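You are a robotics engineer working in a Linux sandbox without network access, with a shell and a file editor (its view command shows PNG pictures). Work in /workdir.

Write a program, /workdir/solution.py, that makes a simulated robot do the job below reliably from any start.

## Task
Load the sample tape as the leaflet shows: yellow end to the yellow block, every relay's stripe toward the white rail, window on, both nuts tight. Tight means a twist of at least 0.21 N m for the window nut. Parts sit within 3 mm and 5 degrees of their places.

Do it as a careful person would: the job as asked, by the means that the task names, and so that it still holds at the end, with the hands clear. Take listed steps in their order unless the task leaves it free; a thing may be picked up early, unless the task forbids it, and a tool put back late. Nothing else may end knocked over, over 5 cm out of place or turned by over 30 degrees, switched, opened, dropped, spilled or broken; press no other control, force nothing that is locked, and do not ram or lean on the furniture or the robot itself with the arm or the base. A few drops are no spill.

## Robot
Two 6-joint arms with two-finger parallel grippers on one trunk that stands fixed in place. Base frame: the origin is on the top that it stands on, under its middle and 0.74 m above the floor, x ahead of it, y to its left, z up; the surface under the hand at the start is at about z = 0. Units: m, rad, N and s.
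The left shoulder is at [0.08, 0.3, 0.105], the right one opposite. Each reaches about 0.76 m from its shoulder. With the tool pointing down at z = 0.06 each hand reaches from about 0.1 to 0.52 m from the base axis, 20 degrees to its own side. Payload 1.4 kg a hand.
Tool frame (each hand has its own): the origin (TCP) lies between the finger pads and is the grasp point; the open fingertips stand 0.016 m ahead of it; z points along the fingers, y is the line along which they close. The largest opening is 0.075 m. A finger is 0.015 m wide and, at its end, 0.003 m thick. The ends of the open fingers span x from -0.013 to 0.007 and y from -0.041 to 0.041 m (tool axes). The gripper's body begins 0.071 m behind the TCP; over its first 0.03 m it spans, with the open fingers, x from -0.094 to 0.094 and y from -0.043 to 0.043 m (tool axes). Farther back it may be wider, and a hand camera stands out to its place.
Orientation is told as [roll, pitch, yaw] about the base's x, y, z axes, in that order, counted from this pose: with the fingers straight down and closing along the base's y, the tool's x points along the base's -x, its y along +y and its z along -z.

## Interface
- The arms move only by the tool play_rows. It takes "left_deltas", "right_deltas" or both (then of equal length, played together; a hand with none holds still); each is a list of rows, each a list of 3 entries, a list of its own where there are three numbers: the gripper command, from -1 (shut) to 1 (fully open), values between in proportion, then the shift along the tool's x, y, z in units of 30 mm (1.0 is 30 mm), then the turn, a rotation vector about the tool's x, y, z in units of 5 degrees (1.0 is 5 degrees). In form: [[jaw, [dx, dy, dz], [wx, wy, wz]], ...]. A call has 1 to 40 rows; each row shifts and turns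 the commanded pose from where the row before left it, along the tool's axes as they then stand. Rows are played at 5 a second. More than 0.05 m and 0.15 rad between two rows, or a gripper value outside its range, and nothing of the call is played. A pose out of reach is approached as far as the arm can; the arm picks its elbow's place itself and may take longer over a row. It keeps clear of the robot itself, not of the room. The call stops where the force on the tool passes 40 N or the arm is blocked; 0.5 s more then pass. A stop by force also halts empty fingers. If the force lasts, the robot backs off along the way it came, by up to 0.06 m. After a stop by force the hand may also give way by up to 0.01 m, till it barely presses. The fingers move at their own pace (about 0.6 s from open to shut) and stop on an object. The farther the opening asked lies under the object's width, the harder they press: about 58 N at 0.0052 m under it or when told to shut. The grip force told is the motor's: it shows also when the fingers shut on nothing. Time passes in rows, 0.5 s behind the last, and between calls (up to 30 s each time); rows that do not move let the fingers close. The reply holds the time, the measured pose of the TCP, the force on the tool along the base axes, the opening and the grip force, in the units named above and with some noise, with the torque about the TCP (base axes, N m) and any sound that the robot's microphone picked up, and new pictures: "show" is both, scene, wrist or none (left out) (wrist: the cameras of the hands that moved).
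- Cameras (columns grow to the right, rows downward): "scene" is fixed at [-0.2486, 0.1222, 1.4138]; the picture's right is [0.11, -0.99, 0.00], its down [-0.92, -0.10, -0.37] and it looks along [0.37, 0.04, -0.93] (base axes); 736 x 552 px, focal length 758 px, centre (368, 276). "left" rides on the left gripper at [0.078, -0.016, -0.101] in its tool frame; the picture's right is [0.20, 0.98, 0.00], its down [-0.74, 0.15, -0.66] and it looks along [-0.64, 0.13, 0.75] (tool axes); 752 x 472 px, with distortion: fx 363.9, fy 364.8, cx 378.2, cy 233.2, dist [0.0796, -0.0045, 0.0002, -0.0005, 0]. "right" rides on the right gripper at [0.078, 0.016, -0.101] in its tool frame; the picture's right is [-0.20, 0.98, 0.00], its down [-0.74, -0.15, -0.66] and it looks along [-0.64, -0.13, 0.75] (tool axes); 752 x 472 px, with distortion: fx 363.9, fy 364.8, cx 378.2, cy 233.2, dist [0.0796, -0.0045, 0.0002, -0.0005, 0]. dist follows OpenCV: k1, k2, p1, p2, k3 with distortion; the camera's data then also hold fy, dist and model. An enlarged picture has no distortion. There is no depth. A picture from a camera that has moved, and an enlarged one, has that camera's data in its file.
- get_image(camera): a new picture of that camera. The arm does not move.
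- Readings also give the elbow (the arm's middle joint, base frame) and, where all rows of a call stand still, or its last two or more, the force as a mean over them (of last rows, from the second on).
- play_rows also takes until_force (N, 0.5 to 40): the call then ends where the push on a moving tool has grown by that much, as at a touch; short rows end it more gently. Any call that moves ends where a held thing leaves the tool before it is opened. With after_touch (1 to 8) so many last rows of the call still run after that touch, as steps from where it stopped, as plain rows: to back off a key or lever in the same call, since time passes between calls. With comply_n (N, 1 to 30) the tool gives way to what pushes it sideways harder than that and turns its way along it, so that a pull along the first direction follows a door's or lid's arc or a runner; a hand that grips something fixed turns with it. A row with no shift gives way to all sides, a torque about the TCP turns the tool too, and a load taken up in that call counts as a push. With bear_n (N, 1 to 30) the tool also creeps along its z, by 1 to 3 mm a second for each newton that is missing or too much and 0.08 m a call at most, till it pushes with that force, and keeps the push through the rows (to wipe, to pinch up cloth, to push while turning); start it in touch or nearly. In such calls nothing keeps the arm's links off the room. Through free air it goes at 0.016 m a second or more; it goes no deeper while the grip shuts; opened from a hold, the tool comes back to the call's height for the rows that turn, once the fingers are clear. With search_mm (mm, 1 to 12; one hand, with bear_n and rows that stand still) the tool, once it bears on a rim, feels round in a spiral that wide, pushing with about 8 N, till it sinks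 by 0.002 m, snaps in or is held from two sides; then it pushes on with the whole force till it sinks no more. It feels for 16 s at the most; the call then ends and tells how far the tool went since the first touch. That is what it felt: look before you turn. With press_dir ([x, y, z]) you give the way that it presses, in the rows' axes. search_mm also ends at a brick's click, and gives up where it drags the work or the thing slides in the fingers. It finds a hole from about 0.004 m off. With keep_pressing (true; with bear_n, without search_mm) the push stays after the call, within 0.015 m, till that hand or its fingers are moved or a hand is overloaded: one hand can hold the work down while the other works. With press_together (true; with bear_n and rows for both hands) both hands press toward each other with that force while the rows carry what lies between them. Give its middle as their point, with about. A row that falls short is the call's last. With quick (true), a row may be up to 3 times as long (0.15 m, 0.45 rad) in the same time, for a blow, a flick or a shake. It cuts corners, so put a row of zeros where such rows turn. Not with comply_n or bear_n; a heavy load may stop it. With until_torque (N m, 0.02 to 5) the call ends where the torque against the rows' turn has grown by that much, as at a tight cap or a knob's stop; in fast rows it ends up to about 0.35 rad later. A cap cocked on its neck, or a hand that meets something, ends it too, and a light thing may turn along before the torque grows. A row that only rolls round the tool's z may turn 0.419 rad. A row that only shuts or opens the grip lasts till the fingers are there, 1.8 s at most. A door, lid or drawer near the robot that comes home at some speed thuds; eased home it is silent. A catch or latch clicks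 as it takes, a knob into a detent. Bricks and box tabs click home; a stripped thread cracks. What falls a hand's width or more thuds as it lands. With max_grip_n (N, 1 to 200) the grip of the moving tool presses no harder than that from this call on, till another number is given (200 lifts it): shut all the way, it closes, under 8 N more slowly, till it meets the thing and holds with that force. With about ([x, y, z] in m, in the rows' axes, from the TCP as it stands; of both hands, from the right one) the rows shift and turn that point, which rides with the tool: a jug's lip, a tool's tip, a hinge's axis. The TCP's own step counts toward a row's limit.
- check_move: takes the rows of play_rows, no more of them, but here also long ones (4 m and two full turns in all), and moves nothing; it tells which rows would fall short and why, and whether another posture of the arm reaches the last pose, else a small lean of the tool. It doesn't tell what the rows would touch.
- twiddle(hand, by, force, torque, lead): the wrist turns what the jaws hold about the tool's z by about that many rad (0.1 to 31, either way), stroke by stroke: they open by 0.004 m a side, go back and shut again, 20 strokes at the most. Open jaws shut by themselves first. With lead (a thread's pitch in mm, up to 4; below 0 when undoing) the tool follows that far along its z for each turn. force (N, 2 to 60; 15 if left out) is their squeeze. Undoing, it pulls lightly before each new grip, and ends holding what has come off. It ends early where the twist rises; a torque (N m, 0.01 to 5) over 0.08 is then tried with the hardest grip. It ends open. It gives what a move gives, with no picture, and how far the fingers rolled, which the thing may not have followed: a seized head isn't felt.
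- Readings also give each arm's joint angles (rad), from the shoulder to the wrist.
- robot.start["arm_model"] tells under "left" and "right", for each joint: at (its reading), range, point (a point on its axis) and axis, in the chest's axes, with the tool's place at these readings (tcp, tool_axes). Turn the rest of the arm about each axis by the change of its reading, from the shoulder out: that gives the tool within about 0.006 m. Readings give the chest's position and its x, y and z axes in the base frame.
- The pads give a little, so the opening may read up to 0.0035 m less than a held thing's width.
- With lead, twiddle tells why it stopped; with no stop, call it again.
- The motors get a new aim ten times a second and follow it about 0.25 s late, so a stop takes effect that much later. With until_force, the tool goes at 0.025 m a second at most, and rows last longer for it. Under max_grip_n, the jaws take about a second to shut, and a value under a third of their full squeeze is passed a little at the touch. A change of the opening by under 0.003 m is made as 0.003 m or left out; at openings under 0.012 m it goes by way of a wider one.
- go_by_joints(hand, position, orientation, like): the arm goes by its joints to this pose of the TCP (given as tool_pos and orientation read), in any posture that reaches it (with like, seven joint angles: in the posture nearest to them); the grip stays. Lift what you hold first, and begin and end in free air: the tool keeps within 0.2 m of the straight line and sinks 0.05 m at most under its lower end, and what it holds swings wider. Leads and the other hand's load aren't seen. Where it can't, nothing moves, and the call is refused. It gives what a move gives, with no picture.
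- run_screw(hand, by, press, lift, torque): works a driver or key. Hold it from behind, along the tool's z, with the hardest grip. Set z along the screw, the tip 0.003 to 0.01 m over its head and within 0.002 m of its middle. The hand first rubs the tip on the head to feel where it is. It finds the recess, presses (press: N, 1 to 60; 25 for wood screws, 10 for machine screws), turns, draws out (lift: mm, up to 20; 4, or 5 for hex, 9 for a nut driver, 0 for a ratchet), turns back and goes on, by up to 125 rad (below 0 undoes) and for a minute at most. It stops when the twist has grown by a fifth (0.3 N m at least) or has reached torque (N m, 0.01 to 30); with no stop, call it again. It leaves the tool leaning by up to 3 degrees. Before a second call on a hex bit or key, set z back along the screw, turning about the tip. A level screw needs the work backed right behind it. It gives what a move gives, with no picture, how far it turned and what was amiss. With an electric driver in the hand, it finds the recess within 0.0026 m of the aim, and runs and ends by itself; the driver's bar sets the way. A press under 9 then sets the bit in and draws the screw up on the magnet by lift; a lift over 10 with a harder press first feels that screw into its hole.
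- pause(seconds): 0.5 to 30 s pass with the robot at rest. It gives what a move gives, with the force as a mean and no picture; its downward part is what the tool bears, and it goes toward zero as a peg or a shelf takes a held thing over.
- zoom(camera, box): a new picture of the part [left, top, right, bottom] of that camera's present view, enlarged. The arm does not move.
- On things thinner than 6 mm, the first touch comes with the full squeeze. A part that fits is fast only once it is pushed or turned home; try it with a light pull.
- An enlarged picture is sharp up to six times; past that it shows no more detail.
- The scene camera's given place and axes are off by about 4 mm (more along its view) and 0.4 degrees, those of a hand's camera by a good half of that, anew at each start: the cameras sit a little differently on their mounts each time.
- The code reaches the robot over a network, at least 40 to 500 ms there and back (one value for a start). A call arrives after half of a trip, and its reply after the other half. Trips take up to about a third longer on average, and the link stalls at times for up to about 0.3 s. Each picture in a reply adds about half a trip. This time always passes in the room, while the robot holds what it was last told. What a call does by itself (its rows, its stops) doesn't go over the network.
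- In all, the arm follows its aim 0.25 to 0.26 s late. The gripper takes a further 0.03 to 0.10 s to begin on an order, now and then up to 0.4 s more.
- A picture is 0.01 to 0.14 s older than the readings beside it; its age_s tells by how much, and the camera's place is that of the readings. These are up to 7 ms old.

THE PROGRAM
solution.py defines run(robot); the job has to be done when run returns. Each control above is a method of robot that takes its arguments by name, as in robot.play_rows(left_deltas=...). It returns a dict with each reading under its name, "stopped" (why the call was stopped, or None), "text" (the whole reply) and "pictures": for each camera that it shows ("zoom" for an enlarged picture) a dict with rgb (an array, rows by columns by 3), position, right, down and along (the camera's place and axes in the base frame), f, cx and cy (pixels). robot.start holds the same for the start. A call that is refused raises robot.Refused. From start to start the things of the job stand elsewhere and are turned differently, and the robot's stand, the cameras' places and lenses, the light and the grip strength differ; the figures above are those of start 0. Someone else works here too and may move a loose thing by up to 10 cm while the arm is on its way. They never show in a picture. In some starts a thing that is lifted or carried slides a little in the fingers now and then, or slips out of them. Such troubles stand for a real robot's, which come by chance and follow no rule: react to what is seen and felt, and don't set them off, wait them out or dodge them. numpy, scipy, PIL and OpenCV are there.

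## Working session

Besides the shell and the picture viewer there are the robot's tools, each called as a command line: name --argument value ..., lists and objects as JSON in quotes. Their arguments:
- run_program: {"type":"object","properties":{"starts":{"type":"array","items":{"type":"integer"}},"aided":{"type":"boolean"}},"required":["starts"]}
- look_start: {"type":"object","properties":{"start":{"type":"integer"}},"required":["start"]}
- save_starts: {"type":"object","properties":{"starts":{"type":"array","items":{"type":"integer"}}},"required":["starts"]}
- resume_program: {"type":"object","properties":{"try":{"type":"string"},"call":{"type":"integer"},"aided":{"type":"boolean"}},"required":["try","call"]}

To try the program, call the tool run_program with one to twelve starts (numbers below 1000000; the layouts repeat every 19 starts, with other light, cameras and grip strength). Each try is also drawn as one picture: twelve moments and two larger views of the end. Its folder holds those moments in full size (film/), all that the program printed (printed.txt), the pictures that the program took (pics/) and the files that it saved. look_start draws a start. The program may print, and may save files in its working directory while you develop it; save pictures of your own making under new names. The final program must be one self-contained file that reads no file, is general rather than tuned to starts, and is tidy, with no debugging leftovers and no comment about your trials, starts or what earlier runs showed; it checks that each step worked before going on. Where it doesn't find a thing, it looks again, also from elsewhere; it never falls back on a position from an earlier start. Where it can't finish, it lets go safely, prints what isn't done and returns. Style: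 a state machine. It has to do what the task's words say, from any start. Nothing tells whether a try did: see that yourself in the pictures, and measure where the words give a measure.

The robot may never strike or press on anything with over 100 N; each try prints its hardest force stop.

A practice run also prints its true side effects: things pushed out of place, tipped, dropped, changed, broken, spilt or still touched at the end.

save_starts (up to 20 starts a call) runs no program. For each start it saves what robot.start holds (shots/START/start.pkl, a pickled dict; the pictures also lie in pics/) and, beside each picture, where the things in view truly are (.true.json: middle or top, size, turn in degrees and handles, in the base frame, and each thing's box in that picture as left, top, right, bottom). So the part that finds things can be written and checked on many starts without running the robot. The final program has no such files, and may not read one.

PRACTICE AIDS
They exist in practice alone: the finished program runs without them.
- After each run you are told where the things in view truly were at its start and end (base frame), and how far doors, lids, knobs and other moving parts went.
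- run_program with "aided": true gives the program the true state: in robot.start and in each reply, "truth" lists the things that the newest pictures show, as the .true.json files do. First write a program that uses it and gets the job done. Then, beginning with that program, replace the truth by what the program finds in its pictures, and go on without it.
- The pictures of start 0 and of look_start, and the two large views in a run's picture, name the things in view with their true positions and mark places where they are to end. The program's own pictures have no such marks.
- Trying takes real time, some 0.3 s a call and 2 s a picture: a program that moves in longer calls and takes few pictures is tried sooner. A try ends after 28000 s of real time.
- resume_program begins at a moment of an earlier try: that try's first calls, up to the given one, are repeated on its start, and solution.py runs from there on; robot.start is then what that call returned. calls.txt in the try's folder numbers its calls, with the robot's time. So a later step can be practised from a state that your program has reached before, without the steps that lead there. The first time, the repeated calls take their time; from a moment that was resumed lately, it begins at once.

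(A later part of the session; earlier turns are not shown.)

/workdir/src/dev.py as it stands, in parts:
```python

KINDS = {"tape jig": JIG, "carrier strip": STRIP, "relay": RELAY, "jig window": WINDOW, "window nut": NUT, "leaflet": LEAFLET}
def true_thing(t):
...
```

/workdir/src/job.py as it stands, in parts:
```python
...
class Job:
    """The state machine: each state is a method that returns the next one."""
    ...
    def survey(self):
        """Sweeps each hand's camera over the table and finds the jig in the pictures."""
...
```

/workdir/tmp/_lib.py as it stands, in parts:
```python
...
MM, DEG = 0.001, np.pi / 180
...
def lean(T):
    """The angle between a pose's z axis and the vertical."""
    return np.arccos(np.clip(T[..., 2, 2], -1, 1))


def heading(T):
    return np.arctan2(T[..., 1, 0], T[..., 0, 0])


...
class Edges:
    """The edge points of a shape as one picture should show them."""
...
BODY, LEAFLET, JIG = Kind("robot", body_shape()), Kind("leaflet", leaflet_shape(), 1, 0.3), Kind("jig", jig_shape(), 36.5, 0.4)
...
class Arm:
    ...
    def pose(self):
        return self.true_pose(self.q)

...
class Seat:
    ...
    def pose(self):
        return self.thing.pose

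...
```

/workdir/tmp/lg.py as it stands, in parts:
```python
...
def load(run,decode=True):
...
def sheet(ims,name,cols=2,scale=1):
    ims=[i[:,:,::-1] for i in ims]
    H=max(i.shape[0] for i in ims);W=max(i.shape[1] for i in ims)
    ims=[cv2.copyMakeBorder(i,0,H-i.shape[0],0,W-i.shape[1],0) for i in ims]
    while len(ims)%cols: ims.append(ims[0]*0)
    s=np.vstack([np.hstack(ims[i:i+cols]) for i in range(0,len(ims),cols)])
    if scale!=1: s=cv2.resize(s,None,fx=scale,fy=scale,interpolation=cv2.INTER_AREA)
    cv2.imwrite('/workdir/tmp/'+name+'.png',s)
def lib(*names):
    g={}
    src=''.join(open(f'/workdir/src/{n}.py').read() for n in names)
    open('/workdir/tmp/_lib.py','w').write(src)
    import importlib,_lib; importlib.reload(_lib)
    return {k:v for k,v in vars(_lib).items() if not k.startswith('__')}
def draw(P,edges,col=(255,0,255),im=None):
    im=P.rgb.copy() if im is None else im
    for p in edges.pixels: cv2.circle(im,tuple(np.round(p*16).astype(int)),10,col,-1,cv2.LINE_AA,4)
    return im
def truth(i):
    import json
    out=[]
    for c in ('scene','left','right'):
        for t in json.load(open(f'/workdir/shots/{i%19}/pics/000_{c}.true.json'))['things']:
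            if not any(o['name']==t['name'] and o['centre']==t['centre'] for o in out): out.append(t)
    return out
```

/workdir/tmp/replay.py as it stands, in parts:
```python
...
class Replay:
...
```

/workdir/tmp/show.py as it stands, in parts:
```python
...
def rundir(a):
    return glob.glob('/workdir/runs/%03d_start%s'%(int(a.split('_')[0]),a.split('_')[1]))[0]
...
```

```bash
cd /workdir/tmp && python show.py 22_28 190 520 | sed 's/np.float64//g' | grep -v -E " step off|s  (choose|recover|inspect|approach)$" | cut -c1-150 | head -90
```

```text
191 341s  RELAY (173 -97 10 y107 t149) score=0.02 inspect
191 341s  search
193 343s  RELAY (287 -149 14 y168 t161) score=0.00 inspect
193 343s  search
199 353s found relay things=[((0.58), [0.183, -0.048, 0.013], 0), ((0.55), [0.198, -0.192, 0.013], 0), ((0.52), [0.276, -0.117, 0.013], 0), ((0.42), [
201 362s  RELAY (208 -65 7 y47 t41) score=0.00 inspect
201 362s  search
202 364s trouble right arm: out of reach
204 366s trouble right arm: out of reach
207 369s trouble right arm: out of reach
209 370s trouble right arm: out of reach
211 372s trouble right arm: out of reach
213 374s trouble right arm: out of reach
215 375s trouble right arm: out of reach
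217 377s trouble right arm: out of reach
219 378s trouble right arm: out of reach
221 380s trouble right arm: out of reach
223 381s trouble right arm: out of reach
225 383s trouble right arm: out of reach
226 384s  survey
277 458s  take_stock
277 458s leaflet scores=[0.46, 0.38, 0.4] (456 127 0 y-97 t0)
277 458s found window things=[((1.77), [0.387, 0.453, 0.004], 81), ((1.22), [0.381, 0.402, 0.004], 81), ((1.22), [0.396, 0.516, 0.004], 81), ((0.95), 
277 458s found relay things=[((1.03), [0.189, -0.261, 0.013], 0), ((0.97), [0.273, -0.132, 0.013], 0), ((0.94), [0.189, -0.24, 0.013], 0), ((0.64), [0
277 458s found nut things=[((1.34), [0.24, -0.249, 0.013], 0), ((0.89), [0.57, 0.501, 0.013], 0), ((0.84), [0.537, 0.594, 0.013], 0), ((0.83), [0.228,
280 495s  RELAY (246 242 41 y153 t90) score=0.35 inspect
280 495s  search
286 500s found relay things=[((0.22), [0.243, 0.24, 0.046], 0), ((0.2), [0.222, 0.297, 0.013], 0), ((0.06), [0.27, 0.264, 0.046], 0), ((0.06), [0.234,
288 518s  RELAY (245 247 44 y128 t110) score=0.31 inspect
288 518s  search
290 522s  RELAY (219 271 12 y169 t70) score=0.62 inspect
290 522s plan left choice=(0, 0, 0) cost=inf rest=None
290 522s trouble no hand can take the relay
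294 527s  RELAY (229 281 15 y8 t90) score=0.06 inspect
294 527s  search
300 533s found relay things=[((0.36), [0.222, 0.297, 0.013], 0), ((0.23), [0.237, 0.204, 0.046], 0), ((0.08), [0.228, 0.426, 0.013], 0), ((0.06), [0.2
302 553s  RELAY (219 271 12 y170 t68) score=0.60 inspect
302 553s plan left choice=(0, 0, 0) cost=inf rest=None
302 553s trouble no hand can take the relay
307 560s  RELAY (300 -136 16 y-127 t83) score=0.30 inspect
307 560s  search
313 570s found relay things=[((0.52), [0.189, 0.006, 0.013], 0), ((0.5), [0.204, -0.129, 0.013], 0), ((0.5), [0.297, 0.006, 0.013], 0), ((0.48), [0.29
315 587s  RELAY (156 29 5 y-119 t90) score=0.00 inspect
315 587s  search
317 589s  RELAY (178 -130 3 y63 t163) score=0.00 inspect
317 589s  search
319 592s  RELAY (260 19 -1 y86 t91) score=0.23 inspect
319 592s  search
325 600s found relay things=[((0.71), [0.165, 0.015, 0.013], 0), ((0.6), [0.213, -0.084, 0.013], 0), ((0.5), [0.309, -0.126, 0.013], 0), ((0.48), [0.2
327 618s  RELAY (163 -10 10 y-164 t147) score=0.00 inspect
327 618s  search
329 621s  RELAY (215 -90 8 y57 t17) score=0.87 inspect
329 621s plan left choice=(0, 0, 0) cost=1.20 rest=None
332 631s  RELAY (233 -83 25 y51 t0) score=0.00 approach
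335 642s  RELAY (199 -66 7 y-123 t18) score=0.00 inspect
335 642s  search
341 648s found relay things=[((0.4), [0.249, 0.033, 0.013], 0), ((0.38), [0.252, 0.012, 0.013], 0), ((0.33), [0.12, -0.162, 0.013], 0), ((0.25), [0.27
343 664s  RELAY (259 37 9 y-105 t24) score=0.78 inspect
343 664s plan right choice=(1, 2, 22) cost=1.26 rest=None
345 671s  RELAY (260 40 13 y-105 t0) score=0.00 approach
345 671s  search
351 677s found relay things=[((0.54), [0.381, -0.051, 0.013], 0), ((0.51), [0.357, -0.036, 0.013], 0), ((0.4), [0.285, 0.114, 0.013], 0), ((0.37), [0.
353 696s  RELAY (361 -39 19 y-72 t160) score=0.00 inspect
353 696s  search
355 698s  RELAY (349 -6 16 y101 t90) score=0.00 inspect
355 698s  search
358 704s  RELAY (256 105 0 y21 t90) score=0.00 inspect
358 704s  search
364 712s found relay things=[((0.89), [0.411, -0.09, 0.013], 0), ((0.32), [0.402, -0.072, 0.013], 0), ((0.28), [0.24, 0.207, 0.046], 0), ((0.12), [0.2
367 731s  RELAY (420 -72 14 y158 t144) score=0.00 inspect
367 731s  search
369 734s  RELAY (413 -54 18 y-51 t146) score=0.00 inspect
369 734s  search
372 740s  RELAY (230 235 57 y178 t92) score=0.36 inspect
372 740s  search
375 746s  RELAY (262 -163 8 y-26 t128) score=0.00 inspect
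375 746s  search
381 755s found relay things=[((0.52), [0.312, -0.105, 0.013], 0), ((0.51), [0.21, -0.186, 0.013], 0), ((0.38), [0.264, 0.009, 0.013], 0), ((0.11), [0.
383 765s  RELAY (281 -93 12 y72 t160) score=0.02 inspect
383 765s  search
385 767s  RELAY (179 -168 11 y31 t166) score=0.00 inspect
385 767s  search
387 770s  RELAY (264 26 34 y-102 t12) score=0.83 inspect
387 770s plan right choice=(1, 2, 22) cost=0.81 rest=None
389 775s  RELAY (258 28 61 y-99 t0) score=0.00 approach
391 778s  RELAY (269 44 17 y-35 t16) score=0.82 inspect
391 778s plan left choice=(0, 0, 23) cost=0.49 rest=None
394 788s  RELAY (280 22 33 y-36 t0) score=0.00 approach
394 788s  search
400 798s found relay things=[((0.22), [0.228, 0.138, 0.046], 0), ((0.12), [0.414, -0.093, 0.013], 0), ((0.11), [0.234, 0.162, 0.046], 0), ((0.01), [0.
```

```bash
cd /workdir/tmp && python show.py 22_23 740 850 | sed 's/np.float64//g' | grep -v -E "stroke|s  (choose|recover|inspect|approach)$" | cut -c1-150 | head -70
```

```text
751 1101s  take_stock
751 1101s leaflet scores=[0.8, 0.6, 0.57] (502 227 1 y-93 t0)
751 1101s found nut things=[((1.28), [0.624, -0.12, 0.013], 0), ((0.89), [0.186, 0.531, 0.013], 0), ((0.76), [0.426, 0.663, 0.013], 0), ((0.72), [0.57
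753 1136s  NUT (627 -118 3 y-0 t0) score=0.93 inspect
753 1136s plan left choice=(0, 0, 0) cost=inf rest=None
753 1136s trouble no hand can take the nut
756 1140s  NUT (626 -117 1 y-0 t0) score=0.94 inspect
756 1140s plan left choice=(0, 0, 0) cost=inf rest=None
756 1140s trouble no hand can take the nut
759 1142s  NUT (627 -117 2 y-0 t0) score=0.93 inspect
759 1142s plan left choice=(0, 0, 0) cost=inf rest=None
759 1142s trouble no hand can take the nut
763 1147s  NUT (625 -117 4 y-0 t1) score=0.94 inspect
763 1147s plan left choice=(0, 0, 0) cost=inf rest=None
763 1147s trouble no hand can take the nut
764 1149s  survey
814 1230s  take_stock
814 1230s leaflet scores=[0.79, 0.59, 0.56] (503 226 0 y-93 t0)
814 1230s found nut things=[((1.29), [0.621, -0.117, 0.013], 0), ((0.84), [0.606, -0.138, 0.013], 0), ((0.79), [0.522, 0.552, 0.013], 0), ((0.77), [0.
816 1266s  NUT (626 -114 1 y0 t0) score=0.91 inspect
816 1266s plan left choice=(0, 0, 0) cost=inf rest=None
816 1266s trouble no hand can take the nut
819 1269s  NUT (626 -114 4 y-0 t0) score=0.94 inspect
819 1269s plan left choice=(0, 0, 0) cost=inf rest=None
819 1269s trouble no hand can take the nut
822 1272s  NUT (627 -117 1 y-0 t0) score=0.92 inspect
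822 1272s plan left choice=(0, 0, 0) cost=inf rest=None
822 1272s trouble no hand can take the nut
825 1275s  NUT (627 -117 1 y-0 t0) score=0.92 inspect
825 1275s plan left choice=(0, 0, 0) cost=inf rest=None
825 1275s trouble no hand can take the nut
826 1276s  survey
```

```bash
cd /workdir/tmp && python show.py 22_28 0 192 | sed 's/np.float64//g' | grep -v -E " step off|s  (choose|recover|inspect|approach)$" | cut -c1-210 | head -90
```

```text
0 0s  survey
15 20s mount score=0.83 off[0.1 0.1 -3.4|0.3 0.1 -0.2]
40 59s mount score=0.89 off[-1.0 -0.8 1.1|-0.2 0.1 -0.1]
52 77s  gauge
52 77s calibrate n=9 rms=4.65 worst=30.42 (223 150 0 y-104 t0)
52 77s leaflet scores=[0.46, 0.39, 0.4] (455 123 1 y-98 t0)
54 87s calibrate n=9 rms=4.65 worst=30.42 (223 150 0 y-104 t0)
56 96s calibrate n=9 rms=4.65 worst=30.42 (223 150 0 y-104 t0)
58 102s calibrate n=9 rms=4.65 worst=30.42 (223 150 0 y-104 t0)
60 106s calibrate n=9 rms=4.65 worst=30.42 (223 150 0 y-104 t0)
62 112s calibrate n=9 rms=4.65 worst=30.42 (223 150 0 y-104 t0)
64 115s calibrate n=9 rms=4.65 worst=30.42 (223 150 0 y-104 t0)
68 133s calibrate n=10 rms=4.43 worst=30.51 (225 151 0 y-104 t0)
70 143s calibrate n=11 rms=4.24 worst=30.56 (225 152 0 y-103 t0)
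72 151s calibrate n=12 rms=4.07 worst=30.56 (225 152 0 y-103 t0)
74 160s calibrate n=13 rms=3.93 worst=30.57 (225 152 0 y-103 t0)
76 168s calibrate n=14 rms=3.80 worst=30.58 (225 152 0 y-103 t0)
78 173s calibrate n=15 rms=3.69 worst=30.55 (225 152 0 y-103 t0)
78 173s calibrate n=15 rms=3.69 worst=30.55 (225 152 0 y-103 t0)
78 173s  take_stock
78 173s leaflet scores=[0.46, 0.39, 0.41] (456 127 0 y-97 t0)
78 173s found strip things=[((1.24), [0.237, 0.474, 0.004], -120), ((0.71), [0.387, 0.474, 0.004], 84), ((0.36), [0.372, 0.777, 0.004], -9), ((0.19), [0.471, 0.762, 0.004], -9)]
78 173s found window things=[((1.75), [0.387, 0.453, 0.004], 81), ((1.26), [0.381, 0.402, 0.004], 81), ((1.24), [0.396, 0.513, 0.004], 81), ((0.93), [0.399, 0.567, 0.004], 84)]
78 173s found relay things=[((1.08), [0.324, 0.144, 0.013], 0), ((1.04), [0.189, -0.258, 0.013], 0), ((1.02), [0.264, -0.189, 0.013], 0), ((0.96), [0.24, -0.024, 0.013], 0), ((0.51), [0.633, -0.192, 0.013], 0),
78 173s found nut things=[((1.35), [0.24, -0.249, 0.013], 0), ((1.14), [0.291, -0.333, 0.013], 0), ((0.89), [0.186, -0.24, 0.013], 0), ((0.87), [0.57, 0.504, 0.013], 0)]
80 208s  STRIP (235 476 6 y-118 t0) score=0.86 inspect
80 208s plan left choice=(0, 1, 0) cost=0.59 rest=None
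82 211s  STRIP (236 477 6 y-118 t0) score=0.89 approach
82 211s  grasp
87 217s closed opening=42.9 width=44.0 off[-0.3 -0.7 0.3|0.4 0.6 0.1]
89 219s  STRIP (233 474 36 y-118 t1) score=0.87 held off[-0.6 0.1 -0.0|0.4 0.4 0.2]
89 219s  bring
91 223s  STRIP (292 136 72 y-103 t1) score=0.80 held off[-0.7 0.2 0.1|0.4 0.7 -0.1]
92 223s  JIG (225 152 -0 y-103 t0) score=0.61 wide
92 223s  insert
98 228s  STRIP (224 151 40 y-103 t0) score=0.78 held off[-0.6 0.2 0.1|0.3 0.8 -0.1]
98 228s  JIG (224 151 -0 y-103 t0) score=0.58 site off[0.7 -0.9 -0.0|-0.2 -0.3 0.2]
98 228s miss off[0.2 0.1 24.5|-0.1 0.1 -0.2]
104 232s  STRIP (224 151 30 y-103 t0) score=0.77 held off[-0.6 0.2 0.0|0.2 0.8 -0.1]
104 232s  JIG (224 151 -0 y-103 t0) score=0.57 site off[0.6 -0.8 -0.1|-0.2 -0.4 0.2]
104 232s miss off[0.2 0.0 14.4|0.1 -0.0 0.1]
108 236s miss off[-0.3 0.4 0.5|0.0 -0.1 0.1]
110 238s  check
112 241s  JIG (226 152 -1 y-103 t0) score=0.73 wide
113 241s  STRIP (226 151 15 y-103 t1) score=0.86 check off[0.5 0.3 -0.2|-0.5 -0.4 -0.2] right_way=True
115 244s  RELAY (323 146 9 y18 t0) score=0.77 inspect
115 244s plan left choice=(0, 0, 0) cost=0.46 rest=None
117 247s  RELAY (322 146 8 y17 t0) score=0.76 approach
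117 247s  grasp
122 252s closed opening=22.9 width=24.0 off[-1.1 0.4 -0.7|-0.2 0.3 -0.2]
124 253s  RELAY (322 146 36 y18 t3) score=0.85 held off[-1.8 -0.2 0.1|-0.2 2.1 -0.1]
124 253s  bring
126 258s  RELAY (296 223 79 y-102 t1) score=0.86 held off[-1.8 -0.2 0.2|-0.4 0.7 -0.2]
127 258s  FILLED_JIG (224 151 1 y-104 t1) score=0.68 wide
127 258s  STRIP (224 151 17 y-104 t1) score=0.78 pockets off[0.1 0.1 16.0|0.0 -0.0 -0.1]
127 258s  insert
132 263s  RELAY (244 232 53 y-104 t1) score=0.90 held off[-1.0 -0.4 -0.9|-0.4 0.8 -0.3]
132 263s  FILLED_JIG (223 152 0 y-103 t1) score=0.53 site off[-0.6 -0.7 -0.2|-0.2 0.3 0.2]
132 263s  STRIP (224 152 16 y-103 t1) score=0.68 pockets off[0.0 0.1 16.0|0.0 -0.0 -0.0]
132 263s miss off[0.7 0.4 26.3|-0.0 -0.4 -0.3]
140 269s  RELAY (244 233 40 y-103 t1) score=0.90 held off[-1.2 -0.4 -0.6|-0.6 0.5 -0.2]
140 269s  FILLED_JIG (224 152 0 y-103 t1) score=0.46 site off[-0.8 0.1 -0.1|-0.0 -0.0 0.1]
140 269s  STRIP (224 152 16 y-103 t1) score=0.72 pockets off[-0.1 0.1 15.9|-0.0 -0.0 -0.0]
140 269s miss off[0.6 -0.6 13.5|-0.0 -0.4 0.1]
140 269s miss off[0.6 -0.6 13.5|-0.0 -0.4 0.1]
142 272s  check
144 273s  FILLED_JIG (224 151 1 y-103 t0) score=0.66 wide
144 273s  STRIP (223 151 16 y-103 t0) score=0.79 pockets off[0.2 -0.1 15.9|-0.0 -0.0 -0.0]
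145 273s  RELAY (243 233 27 y-103 t1) score=0.77 check off[-0.1 0.2 0.4|0.8 -0.5 0.4] right_way=True
147 277s  RELAY (246 -24 18 y-79 t0) score=0.75 inspect
147 277s plan left choice=(0, 0, 23) cost=0.49 rest=None
149 282s  RELAY (246 -24 17 y-79 t1) score=0.78 approach
149 282s  grasp
154 287s closed opening=22.8 width=24.0 off[-1.5 0.3 -0.7|0.4 0.3 0.1]
156 288s  RELAY (248 -24 42 y-78 t1) score=0.89 held off[-2.3 0.2 0.9|0.1 0.7 -0.8]
156 288s  bring
158 292s  RELAY (290 200 80 y-103 t1) score=0.88 held off[-2.2 0.1 0.7|0.2 0.6 -0.8]
159 292s  FILLED_JIG (225 151 1 y-103 t1) score=0.72 wide
159 292s  STRIP (225 151 17 y-103 t1) score=0.77 pockets off[0.1 -0.0 15.9|-0.0 -0.0 -0.0]
159 292s  insert
165 297s  RELAY (238 211 52 y-104 t0) score=0.91 held off[-1.5 -0.1 -0.2|0.3 0.3 -0.6]
165 297s  FILLED_JIG (223 151 1 y-103 t0) score=0.54 site off[0.8 -1.8 -0.5|-0.3 0.1 -0.0]
165 297s  STRIP (223 151 17 y-103 t0) score=0.65 pockets off[0.1 0.2 15.9|-0.0 -0.0 -0.1]
165 297s miss off[-1.2 0.5 25.3|-0.1 -0.1 -0.2]
172 302s  RELAY (237 209 41 y-103 t0) score=0.88 held off[-1.5 -0.1 -0.2|0.2 0.3 -0.6]
172 302s  FILLED_JIG (223 152 1 y-103 t0) score=0.53 site off[0.0 -1.7 -0.9|-0.3 0.2 0.2]
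172 302s  STRIP (224 152 16 y-103 t0) score=0.59 pockets off[0.1 0.2 15.9|-0.0 -0.0 -0.1]
172 302s miss off[1.0 -0.2 14.5|0.2 -0.2 -0.1]
173 303s miss off[0.4 -0.0 12.1|0.1 -0.2 -0.1]
175 306s  check
```

```bash
cd /workdir/tmp && python show.py 22_23 660 705 | sed 's/np.float64//g' | grep -v -E "stroke|s  (choose|recover|inspect|approach)$" | cut -c1-150 | head -50; python show.py 22_23 | grep "found nut" | head -1 | sed 's/np.float64//g'
```

```text
667 951s pull twists=[0.21, 0.29, 0.32, 0.37, 0.17, 0.32, 0.4, 0.47, 0.37, 0.52, 0.41]
669 953s  check
672 955s  CLOSED_JIG (289 231 1 y-89 t0) score=0.60 wide
673 955s  NUT (288 352 53 y-89 t0) score=0.91 check off[0.9 0.7 0.4|0.0 0.3 0.0] right_way=True
675 961s  NUT (584 -87 8 y-0 t0) score=0.94 inspect
675 961s plan right choice=(1, 1, 22) cost=2.38 rest(170 60 9 y30 t0)
678 972s  NUT (588 -96 4 y-0 t0) score=0.11 approach
680 977s  NUT (611 -99 10 y48 t81) score=0.37 inspect
680 977s  search
686 982s found nut things=[((1.46), [0.624, -0.123, 0.013], 0), ((1.03), [0.606, -0.132, 0.013], 0), ((0.76), [0.648, -0.003, 0.013], 0), ((0.75), [0.
688 1004s  NUT (627 -118 1 y-0 t0) score=0.94 inspect
688 1004s plan left choice=(0, 0, 0) cost=inf rest=None
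688 1004s trouble no hand can take the nut
692 1009s  NUT (626 -116 3 y-0 t0) score=0.93 inspect
692 1009s plan left choice=(0, 0, 0) cost=inf rest=None
692 1009s trouble no hand can take the nut
696 1018s  NUT (627 -117 0 y-0 t0) score=0.92 inspect
696 1018s plan left choice=(0, 0, 0) cost=inf rest=None
696 1018s trouble no hand can take the nut
700 1022s  NUT (626 -114 2 y-0 t0) score=0.92 inspect
700 1022s plan left choice=(0, 0, 0) cost=inf rest=None
700 1022s trouble no hand can take the nut
701 1023s  survey
78 164s found nut things=[((1.48), [0.405, -0.09, 0.013], 0), ((1.35), [0.582, -0.09, 0.013], 0), ((0.96), [0.258, 0.414, 0.013], 0), ((0.86), [0.084, 0.042, 0.013], 0)]
```

```bash
cd /workdir/tmp && cat > g1.py <<'E'
"""sightings of the survey, with overlays"""
from replay import *
G=lib('kin','vis','parts','hand','rec','arm','plan','hunt','job'); globals().update(G); import _lib
_lib.LOG=lambda what,**kw: None
a=sys.argv[1]; job=Job(Replay(rundir(a))); job.survey(); ims=[]
T=[t for t in truth(int(a.split('_')[1])) if t['name']=='tape jig']; print(T and (T[0]['centre'],T[0]['yaw']))
for f in job.sightings:
    P=f.picture; print(P.arm.side,job.pictures.index(P),'%.2f'%f.score,f.count,(f.pose[:3,3]*1000).round(),round(heading(f.pose)/DEG,1),round(lean(f.pose)/DEG,1))
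    im=draw(P,Edges(P,JIG.shape,f.pose)); cv2.putText(im,'%s %d %.2f'%(P.arm.side,job.pictures.index(P),f.score),(5,25),0,.9,(255,0,0),2); ims.append(im)
sheet(ims,'a',3,.6)
E
python g1.py 22_28
```

```text
([0.219, 0.177, 0.029], -96.0)
left 1 0.52 753 [ 211.  139.   16.] -95.1 10.4
left 2 0.59 868 [ 196.  156.    7.] -95.6 5.2
left 3 0.62 915 [191. 178.  -3.] -95.8 7.2
left 4 0.77 555 [197. 199.  -2.] -95.4 7.1
left 5 0.74 742 [214. 220.  -3.] -95.4 8.0
left 6 0.62 791 [ 229.  218.    5.] -95.5 4.0
left 7 0.64 729 [ 211.  211.    1.] -95.7 6.4
left 8 0.60 617 [ 204.  194.    9.] -95.4 3.5
right 19 0.68 262 [ 448.  162.   16.] 91.6 18.4
```

View /workdir/tmp/a.png

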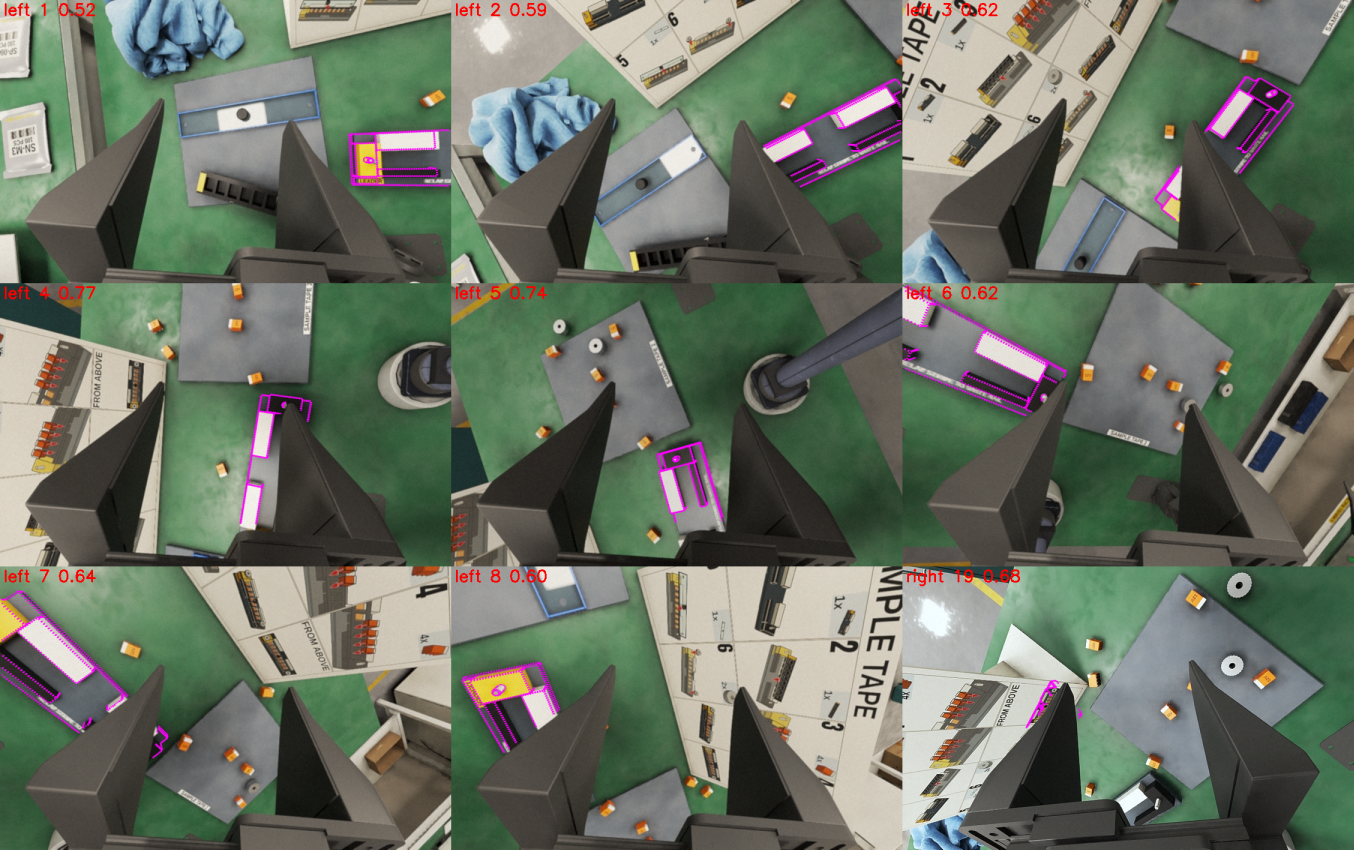

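```bash
cd /workdir/tmp && for r in ../runs/019_* ../runs/020_* ../runs/022_*; do n=$(basename $r | sed 's/^0//; s/start//'); python show.py $n 0 80 | grep calibrate | awk -v n=$n 'NR==1{f=$4" "$5" "$6} {split($6,a,"="); if(a[2]>m)m=a[2]; l=$4" "$5" "$6} END{print n, "first:",f," last:",l," max",m}'; done; python show.py 22_27 | grep -B6 -A8 "out of reach" | cut -c1-150; python show.py 22_23 | grep -B40 "does not go into" | cut -c1-150 | grep -v "step off" 
```

```text
19_19 first: n=11 rms=0.93 worst=3.73  last: n=23 rms=1.01 worst=3.89  max 3.96
19_20 first: n=13 rms=1.25 worst=6.02  last: n=25 rms=1.25 worst=7.13  max 7.13
19_22 first: n=14 rms=1.15 worst=5.32  last: n=26 rms=1.21 worst=6.33  max 6.33
19_26 first: n=11 rms=0.92 worst=3.14  last: n=23 rms=1.12 worst=6.69  max 6.76
19_29 first: n=14 rms=1.30 worst=5.01  last: n=26 rms=1.16 worst=5.86  max 5.86
19_36 first: n=14 rms=1.05 worst=5.03  last: n=25 rms=1.05 worst=6.71  max 6.71
20_40 first: n=13 rms=1.56 worst=8.74  last: n=25 rms=1.37 worst=10.65  max 10.65
20_42 first: n=12 rms=0.94 worst=2.96  last: n=24 rms=1.03 worst=3.13  max 3.26
20_43 first: n=11 rms=1.69 worst=9.98  last: n=23 rms=1.60 worst=10.88  max 10.97
20_44 first: n=14 rms=0.96 worst=3.46  last: n=26 rms=0.99 worst=3.62  max 3.62
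20_46 first: n=13 rms=1.64 worst=6.85  last: n=25 rms=1.39 worst=7.56  max 7.74
20_47 first: n=9 rms=2.03 worst=10.00  last: n=21 rms=1.64 worst=10.13  max 10.14
22_21 first: n=13 rms=1.09 worst=4.73  last: n=25 rms=0.99 worst=4.87  max 4.93
22_23 first: n=13 rms=0.94 worst=2.18  last: n=25 rms=1.03 worst=2.73  max 2.85
22_24 first: n=13 rms=1.67 worst=10.88  last: n=25 rms=1.52 worst=11.80  max 11.80
22_25 first: n=14 rms=0.94 worst=2.94  last: n=26 rms=0.99 worst=3.01  max 3.11
22_27 first: n=13 rms=2.27 worst=8.77  last: n=25 rms=2.01 worst=10.78  max 10.78
22_28 first: n=9 rms=4.65 worst=30.42  last: n=15 rms=3.69 worst=30.55  max 30.58
633 1001s step off[1.1 3.3 -9.0|0.0 0.0 0.5] push=0.20
634 1002s step off[-2.1 -0.5 -5.0|0.0 0.0 -0.0] push=-1.50
635 1003s step off[0.1 -0.3 1.9|0.0 0.0 -0.2] push=0.10
636 1005s closed opening=28.2 width=30.0 off[-1.9 -0.5 -4.5|-0.2 0.1 0.3]
638 1006s  NUT (524 -130 31 y-0 t1) score=0.91 held off[-3.0 0.1 -5.1|0.0 0.1 0.3]
638 1006s  set_down
639 1008s trouble right arm: out of reach
639 1008s  recover
639 1008s  put_aside
640 1010s  set_down
643 1016s step off[3.0 17.2 -25.3|0.0 0.0 0.2] push=6.10
644 1017s step off[-3.4 0.2 -12.3|0.0 0.0 0.1] push=4.10
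645 1018s step off[-3.1 -0.2 -12.1|0.0 0.0 0.1] push=7.50
646 1019s step off[-2.8 -0.7 -12.1|0.0 0.0 0.2] push=12.70
648 1022s  inspect
334 475s  RELAY (286 195 45 y-90 t0) score=0.79 held off[0.0 -0.1 -5.3|0.2 -0.4 -0.2]
334 475s  FILLED_JIG (286 230 -0 y-90 t0) score=0.69 site off[-0.4 -0.7 -0.1|0.0 0.0 -0.2]
334 475s  STRIP (286 231 16 y-90 t0) score=0.88 pockets off[-0.0 -0.0 16.0|-0.0 0.0 -0.0]
334 475s miss off[-0.4 -0.4 19.2|0.2 0.2 0.1]
340 480s  RELAY (286 195 51 y-90 t0) score=0.80 held off[-0.2 -0.1 -5.1|0.2 -0.4 -0.1]
340 480s  FILLED_JIG (287 230 -0 y-90 t0) score=0.69 site off[-0.2 -0.4 -0.1|0.0 0.0 -0.2]
340 480s  STRIP (287 230 16 y-90 t0) score=0.88 pockets off[-0.0 -0.0 16.0|-0.0 0.0 -0.0]
340 480s miss off[-0.3 -0.3 24.4|0.2 0.1 -0.0]
344 482s  RELAY (287 195 45 y-90 t0) score=0.79 held off[0.0 -0.2 -5.3|0.1 -0.3 -0.1]
344 482s  FILLED_JIG (287 231 -0 y-90 t0) score=0.68 site off[-0.5 -0.5 -0.1|0.0 0.0 -0.2]
344 482s  STRIP (287 231 16 y-90 t0) score=0.89 pockets off[-0.0 -0.0 16.0|-0.0 0.0 -0.0]
344 482s miss off[-0.2 -0.3 19.0|0.3 0.2 -0.1]
350 487s  RELAY (287 194 51 y-90 t0) score=0.80 held off[-0.1 -0.2 -5.1|0.2 -0.4 -0.0]
350 487s  FILLED_JIG (286 230 -0 y-90 t0) score=0.70 site off[0.3 -1.0 -0.2|0.0 0.0 -0.2]
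350 487s  STRIP (286 230 16 y-90 t0) score=0.89 pockets off[0.0 0.0 15.9|-0.0 0.0 -0.0]
350 487s miss off[-0.3 0.8 25.3|0.2 0.1 -0.1]
355 490s  RELAY (287 194 45 y-90 t0) score=0.80 held off[0.0 -0.2 -5.4|0.1 -0.4 -0.0]
355 490s  FILLED_JIG (286 230 -0 y-90 t0) score=0.69 site off[-0.1 -0.7 -0.1|0.0 0.0 -0.1]
355 490s  STRIP (286 230 16 y-90 t0) score=0.89 pockets off[0.0 0.0 15.9|-0.0 -0.0 -0.0]
355 490s miss off[-0.2 0.3 19.2|0.3 0.1 0.0]
355 490s trouble relay 6 does not go into its place
```

```bash
cd /workdir/tmp && cat > oor.py <<'E'
from u1 import *
import re
for run in sys.argv[1:]:
    n=0;k=0
    for nm,kw,r in load(rundir(run)):
        if nm=='note' and kw['what']=='state': st=kw['name']
        if nm not in('note','start'):
            n+=1
            if 'short by' in r['text'] and k<3:
                k+=1; s='left' if 'left_deltas' in kw else 'right'
                print(run,n,st,s,len(kw[s+'_deltas']),'rows',r[s+'_tool_pos'],np.degrees(r[s+'_joint angles']).round(),[l for l in r['text'].split('\n') if 'short by' in l][0][:330])
E
python oor.py 22_27 22_28; python show.py 22_27 622 641 | cut -c1-150;  python show.py 22_24 | grep -B8 -A22 "held thing left" | grep -v "step off" | sed 's/np.float64//g' | cut -c1-170 | head -40
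```

```text
22_27 639 set_down right 20 rows [0.5354, -0.1026, 0.0995] [23. 62.  0. 16. 84. 88. -6.] right hand out of reach, approached as far as the arm can: row 4 (row 4: the arm can't take that pose from this posture; short by 0.01 m and 0.017 rad)
22_28 202 inspect right 5 rows [0.1514, -0.2598, 0.0954] [ 43. -13.   0. 129.  81. 103.   5.] right hand out of reach, approached as far as the arm can: row 4 (row 4: the arm would meet the robot's body; short by 0.007 m and 0.017 rad)
22_28 204 recover right 3 rows [0.1541, -0.2578, 0.12] [ 43. -13.   0. 123.  87. 103.   5.] right hand out of reach, approached as far as the arm can: row 3 (row 3: joint 4 at its end (1 is at the shoulder); short by 0.005 m and 0.0 rad)
22_28 207 inspect right 4 rows [0.1514, -0.2734, 0.1042] [ 43. -15.   0. 129.  84. 102. -10.] right hand out of reach, approached as far as the arm can: row 3 (row 3: the arm would meet the robot's body; short by 0.009 m and 0.087 rad)
622 983s  check
625 985s  CLOSED_JIG (266 225 1 y-92 t1) score=0.58 wide
626 985s  NUT (271 347 52 y-93 t1) score=0.90 check off[-0.4 -0.0 -1.1|-0.1 0.3 -0.1] right_way=True
626 985s  choose
626 985s  inspect
629 991s  NUT (523 -128 5 y-0 t0) score=0.92 inspect
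629 991s  approach
629 991s plan right choice=(1, 1, 23) cost=2.09 rest(130 80 9 y60 t0)
631 998s  NUT (525 -129 6 y-0 t0) score=0.91 approach
631 998s  grasp
633 1001s step off[1.1 3.3 -9.0|0.0 0.0 0.5] push=0.20
634 1002s step off[-2.1 -0.5 -5.0|0.0 0.0 -0.0] push=-1.50
635 1003s step off[0.1 -0.3 1.9|0.0 0.0 -0.2] push=0.10
636 1005s closed opening=28.2 width=30.0 off[-1.9 -0.5 -4.5|-0.2 0.1 0.3]
638 1006s  NUT (524 -130 31 y-0 t1) score=0.91 held off[-3.0 0.1 -5.1|0.0 0.1 0.3]
638 1006s  set_down
639 1008s trouble right arm: out of reach
639 1008s  recover
639 1008s  put_aside
640 1010s  set_down
321 487s  RELAY (265 -174 18 y-8 t0) score=0.80 approach
321 487s  grasp
326 492s closed opening=14.8 width=15.0 off[-0.1 0.2 -0.3|-0.1 0.8 0.1]
328 493s  RELAY (264 -176 48 y-8 t1) score=0.85 held off[0.3 -0.0 0.1|-0.1 0.7 0.2]
328 493s  set_down
   #329 play_rows stopped in row 3 (right hand): the held thing left the tool; the commanded pose is now the measured one right joints allow a turn about the tool's z of:
329 494s trouble right arm: stopped in row 3 (right hand): the held thing left the tool; the commanded pose is now the measured one
329 494s  recover
331 496s  search
338 506s found relay things=[((1.15), [0.264, -0.18, 0.013], 0), ((0.85), [0.246, -0.171, 0.013], 0), ((0.2), [0.195, -0.207, 0.013], 0), ((0.11), [0.207, -0.12, 0.013], 
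338 506s  inspect
340 516s  RELAY (262 -175 17 y-8 t1) score=0.78 inspect
340 516s  approach
340 516s plan right choice=(1, 0, 0) cost=1.94 rest(170 -60 9 y150 t0)
342 519s  RELAY (261 -175 17 y-8 t1) score=0.84 approach
342 519s  grasp
347 524s closed opening=23.0 width=24.0 off[-0.2 0.1 -0.1|0.3 0.3 0.1]
349 526s  RELAY (259 -176 47 y-8 t2) score=0.89 held off[-0.1 0.1 0.3|0.6 1.3 0.4]
349 526s  set_down
356 539s  inspect
358 540s  RELAY (170 -63 12 y150 t1) score=0.85 inspect
358 540s  approach
```

```bash
cd /workdir/tmp && sed -n 60,152p ../src/kin.py
```

```text
def rotate(T, vectors):
    R, vectors = T[..., :3, :3], np.asarray(vectors, float)
    return vectors @ R.T if R.ndim == 2 else np.einsum("...ij,...j->...i", R, vectors)


def carry(T, points):
    return rotate(T, points) + T[..., :3, 3]


def inverse(T):
    R = np.swapaxes(T[..., :3, :3], -1, -2)
    return frame(R, -rotate(R, T[..., :3, 3]))


def twist(T):
    return np.r_[T[:3, 3], Rotation.from_matrix(T[:3, :3]).as_rotvec()]


def untwist(step):
    return frame(cv2.Rodrigues(np.array(step[3:], float))[0], step[:3])


def between(A, B, share):
    return A @ untwist(share * twist(inverse(A) @ B))


def apart(A, B):
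    """Distance and angle between two poses."""
    step = twist(inverse(A) @ B)
    return length(step[:3]), length(step[3:])


def offset(A, B):
    """The shift and the turn about the vertical from one pose to another."""
    return np.r_[B[:3, 3] - A[:3, 3], twist(B @ inverse(A))[5]]


def lean(T):
    """The angle between a pose's z axis and the vertical."""
    return np.arccos(np.clip(T[..., 2, 2], -1, 1))


def heading(T):
    return np.arctan2(T[..., 1, 0], T[..., 0, 0])


class Kinematics:
    """One arm: a vertical joint, three parallel ones, and two that meet in the wrist."""
    USED = [0, 1, 3, 4, 5, 6]

    def __init__(self, model, chest):
        self.q0 = np.array(model["at"])[self.USED]
        self.low, self.high = np.array(model["range"])[self.USED].T
        self.points = np.array(model["point"])[self.USED] + chest
        self.axes = unit(np.array(model["axis"])[self.USED])
        self.tool0 = frame(Rotation.from_matrix(np.array(model["tool_axes"]).T).as_matrix(), model["tcp"] + chest)
        p, a = self.points, self.axes
        along = np.linalg.lstsq(np.column_stack([a[4], -a[5]]), p[5] - p[4], rcond=None)[0]
        self.wrist0 = p[4] + along[0] * a[4]
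        self.base = p[0] * [1, 1, 0]

    def links(self, q):
        links = [np.eye(4)]
        for k in range(6):
            links.append(links[-1] @ spin(self.axes[k], q[..., k] - self.q0[k], self.points[k]))
        return links[1:]

    def tool(self, q):
        return self.links(q)[-1] @ self.tool0

    def joints(self, T):
        """Joint angles for a tool pose, without regard to their ranges. Too far away, the elbow is straight."""
        p, a, n = self.points, self.axes, self.axes[1]
        moved = T @ inverse(self.tool0)
        d1 = angle_about(a[0], self.wrist0 - p[0], carry(moved, self.wrist0) - p[0])
        d1 = wrap(self.q0[0] + d1) - self.q0[0]
        moved = spin(a[0], -d1, p[0]) @ moved
        roll = rotate(moved, a[5])
        pitch = angle_about(n, a[4], np.sign(a[4] @ np.cross(n, a[5])) * np.cross(n, roll))
        pitched = spin(n, pitch)
        reach = carry(moved, self.wrist0) - rotate(pitched, self.wrist0 - p[3]) - p[1]
        upper, fore = p[2] - p[1], p[3] - p[2]
        l1, l2, l3 = (length(np.cross(n, v)) for v in (upper, fore, reach))
        bend = angle_about(n, upper, fore)
        d3 = np.sign(bend) * np.arccos(np.clip((l3 * l3 - l1 * l1 - l2 * l2) / (2 * l1 * l2), -1, 1)) - bend
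        d2 = angle_about(n, upper + rotate(spin(n, d3), fore), reach)
        d5 = angle_about(a[4], a[5], rotate(inverse(pitched), roll))
        d6 = angle_about(a[5], a[4], rotate(inverse(pitched @ spin(a[4], d5)) @ moved, a[4]))
        return self.q0 + np.stack([d1, d2, d3, wrap(pitch - d2 - d3), d5, d6], -1)

    def margin(self, q):
        """How far the joint that is nearest to an end of its range is from it."""
        return np.minimum(q - self.low, self.high - q).min(-1)
```

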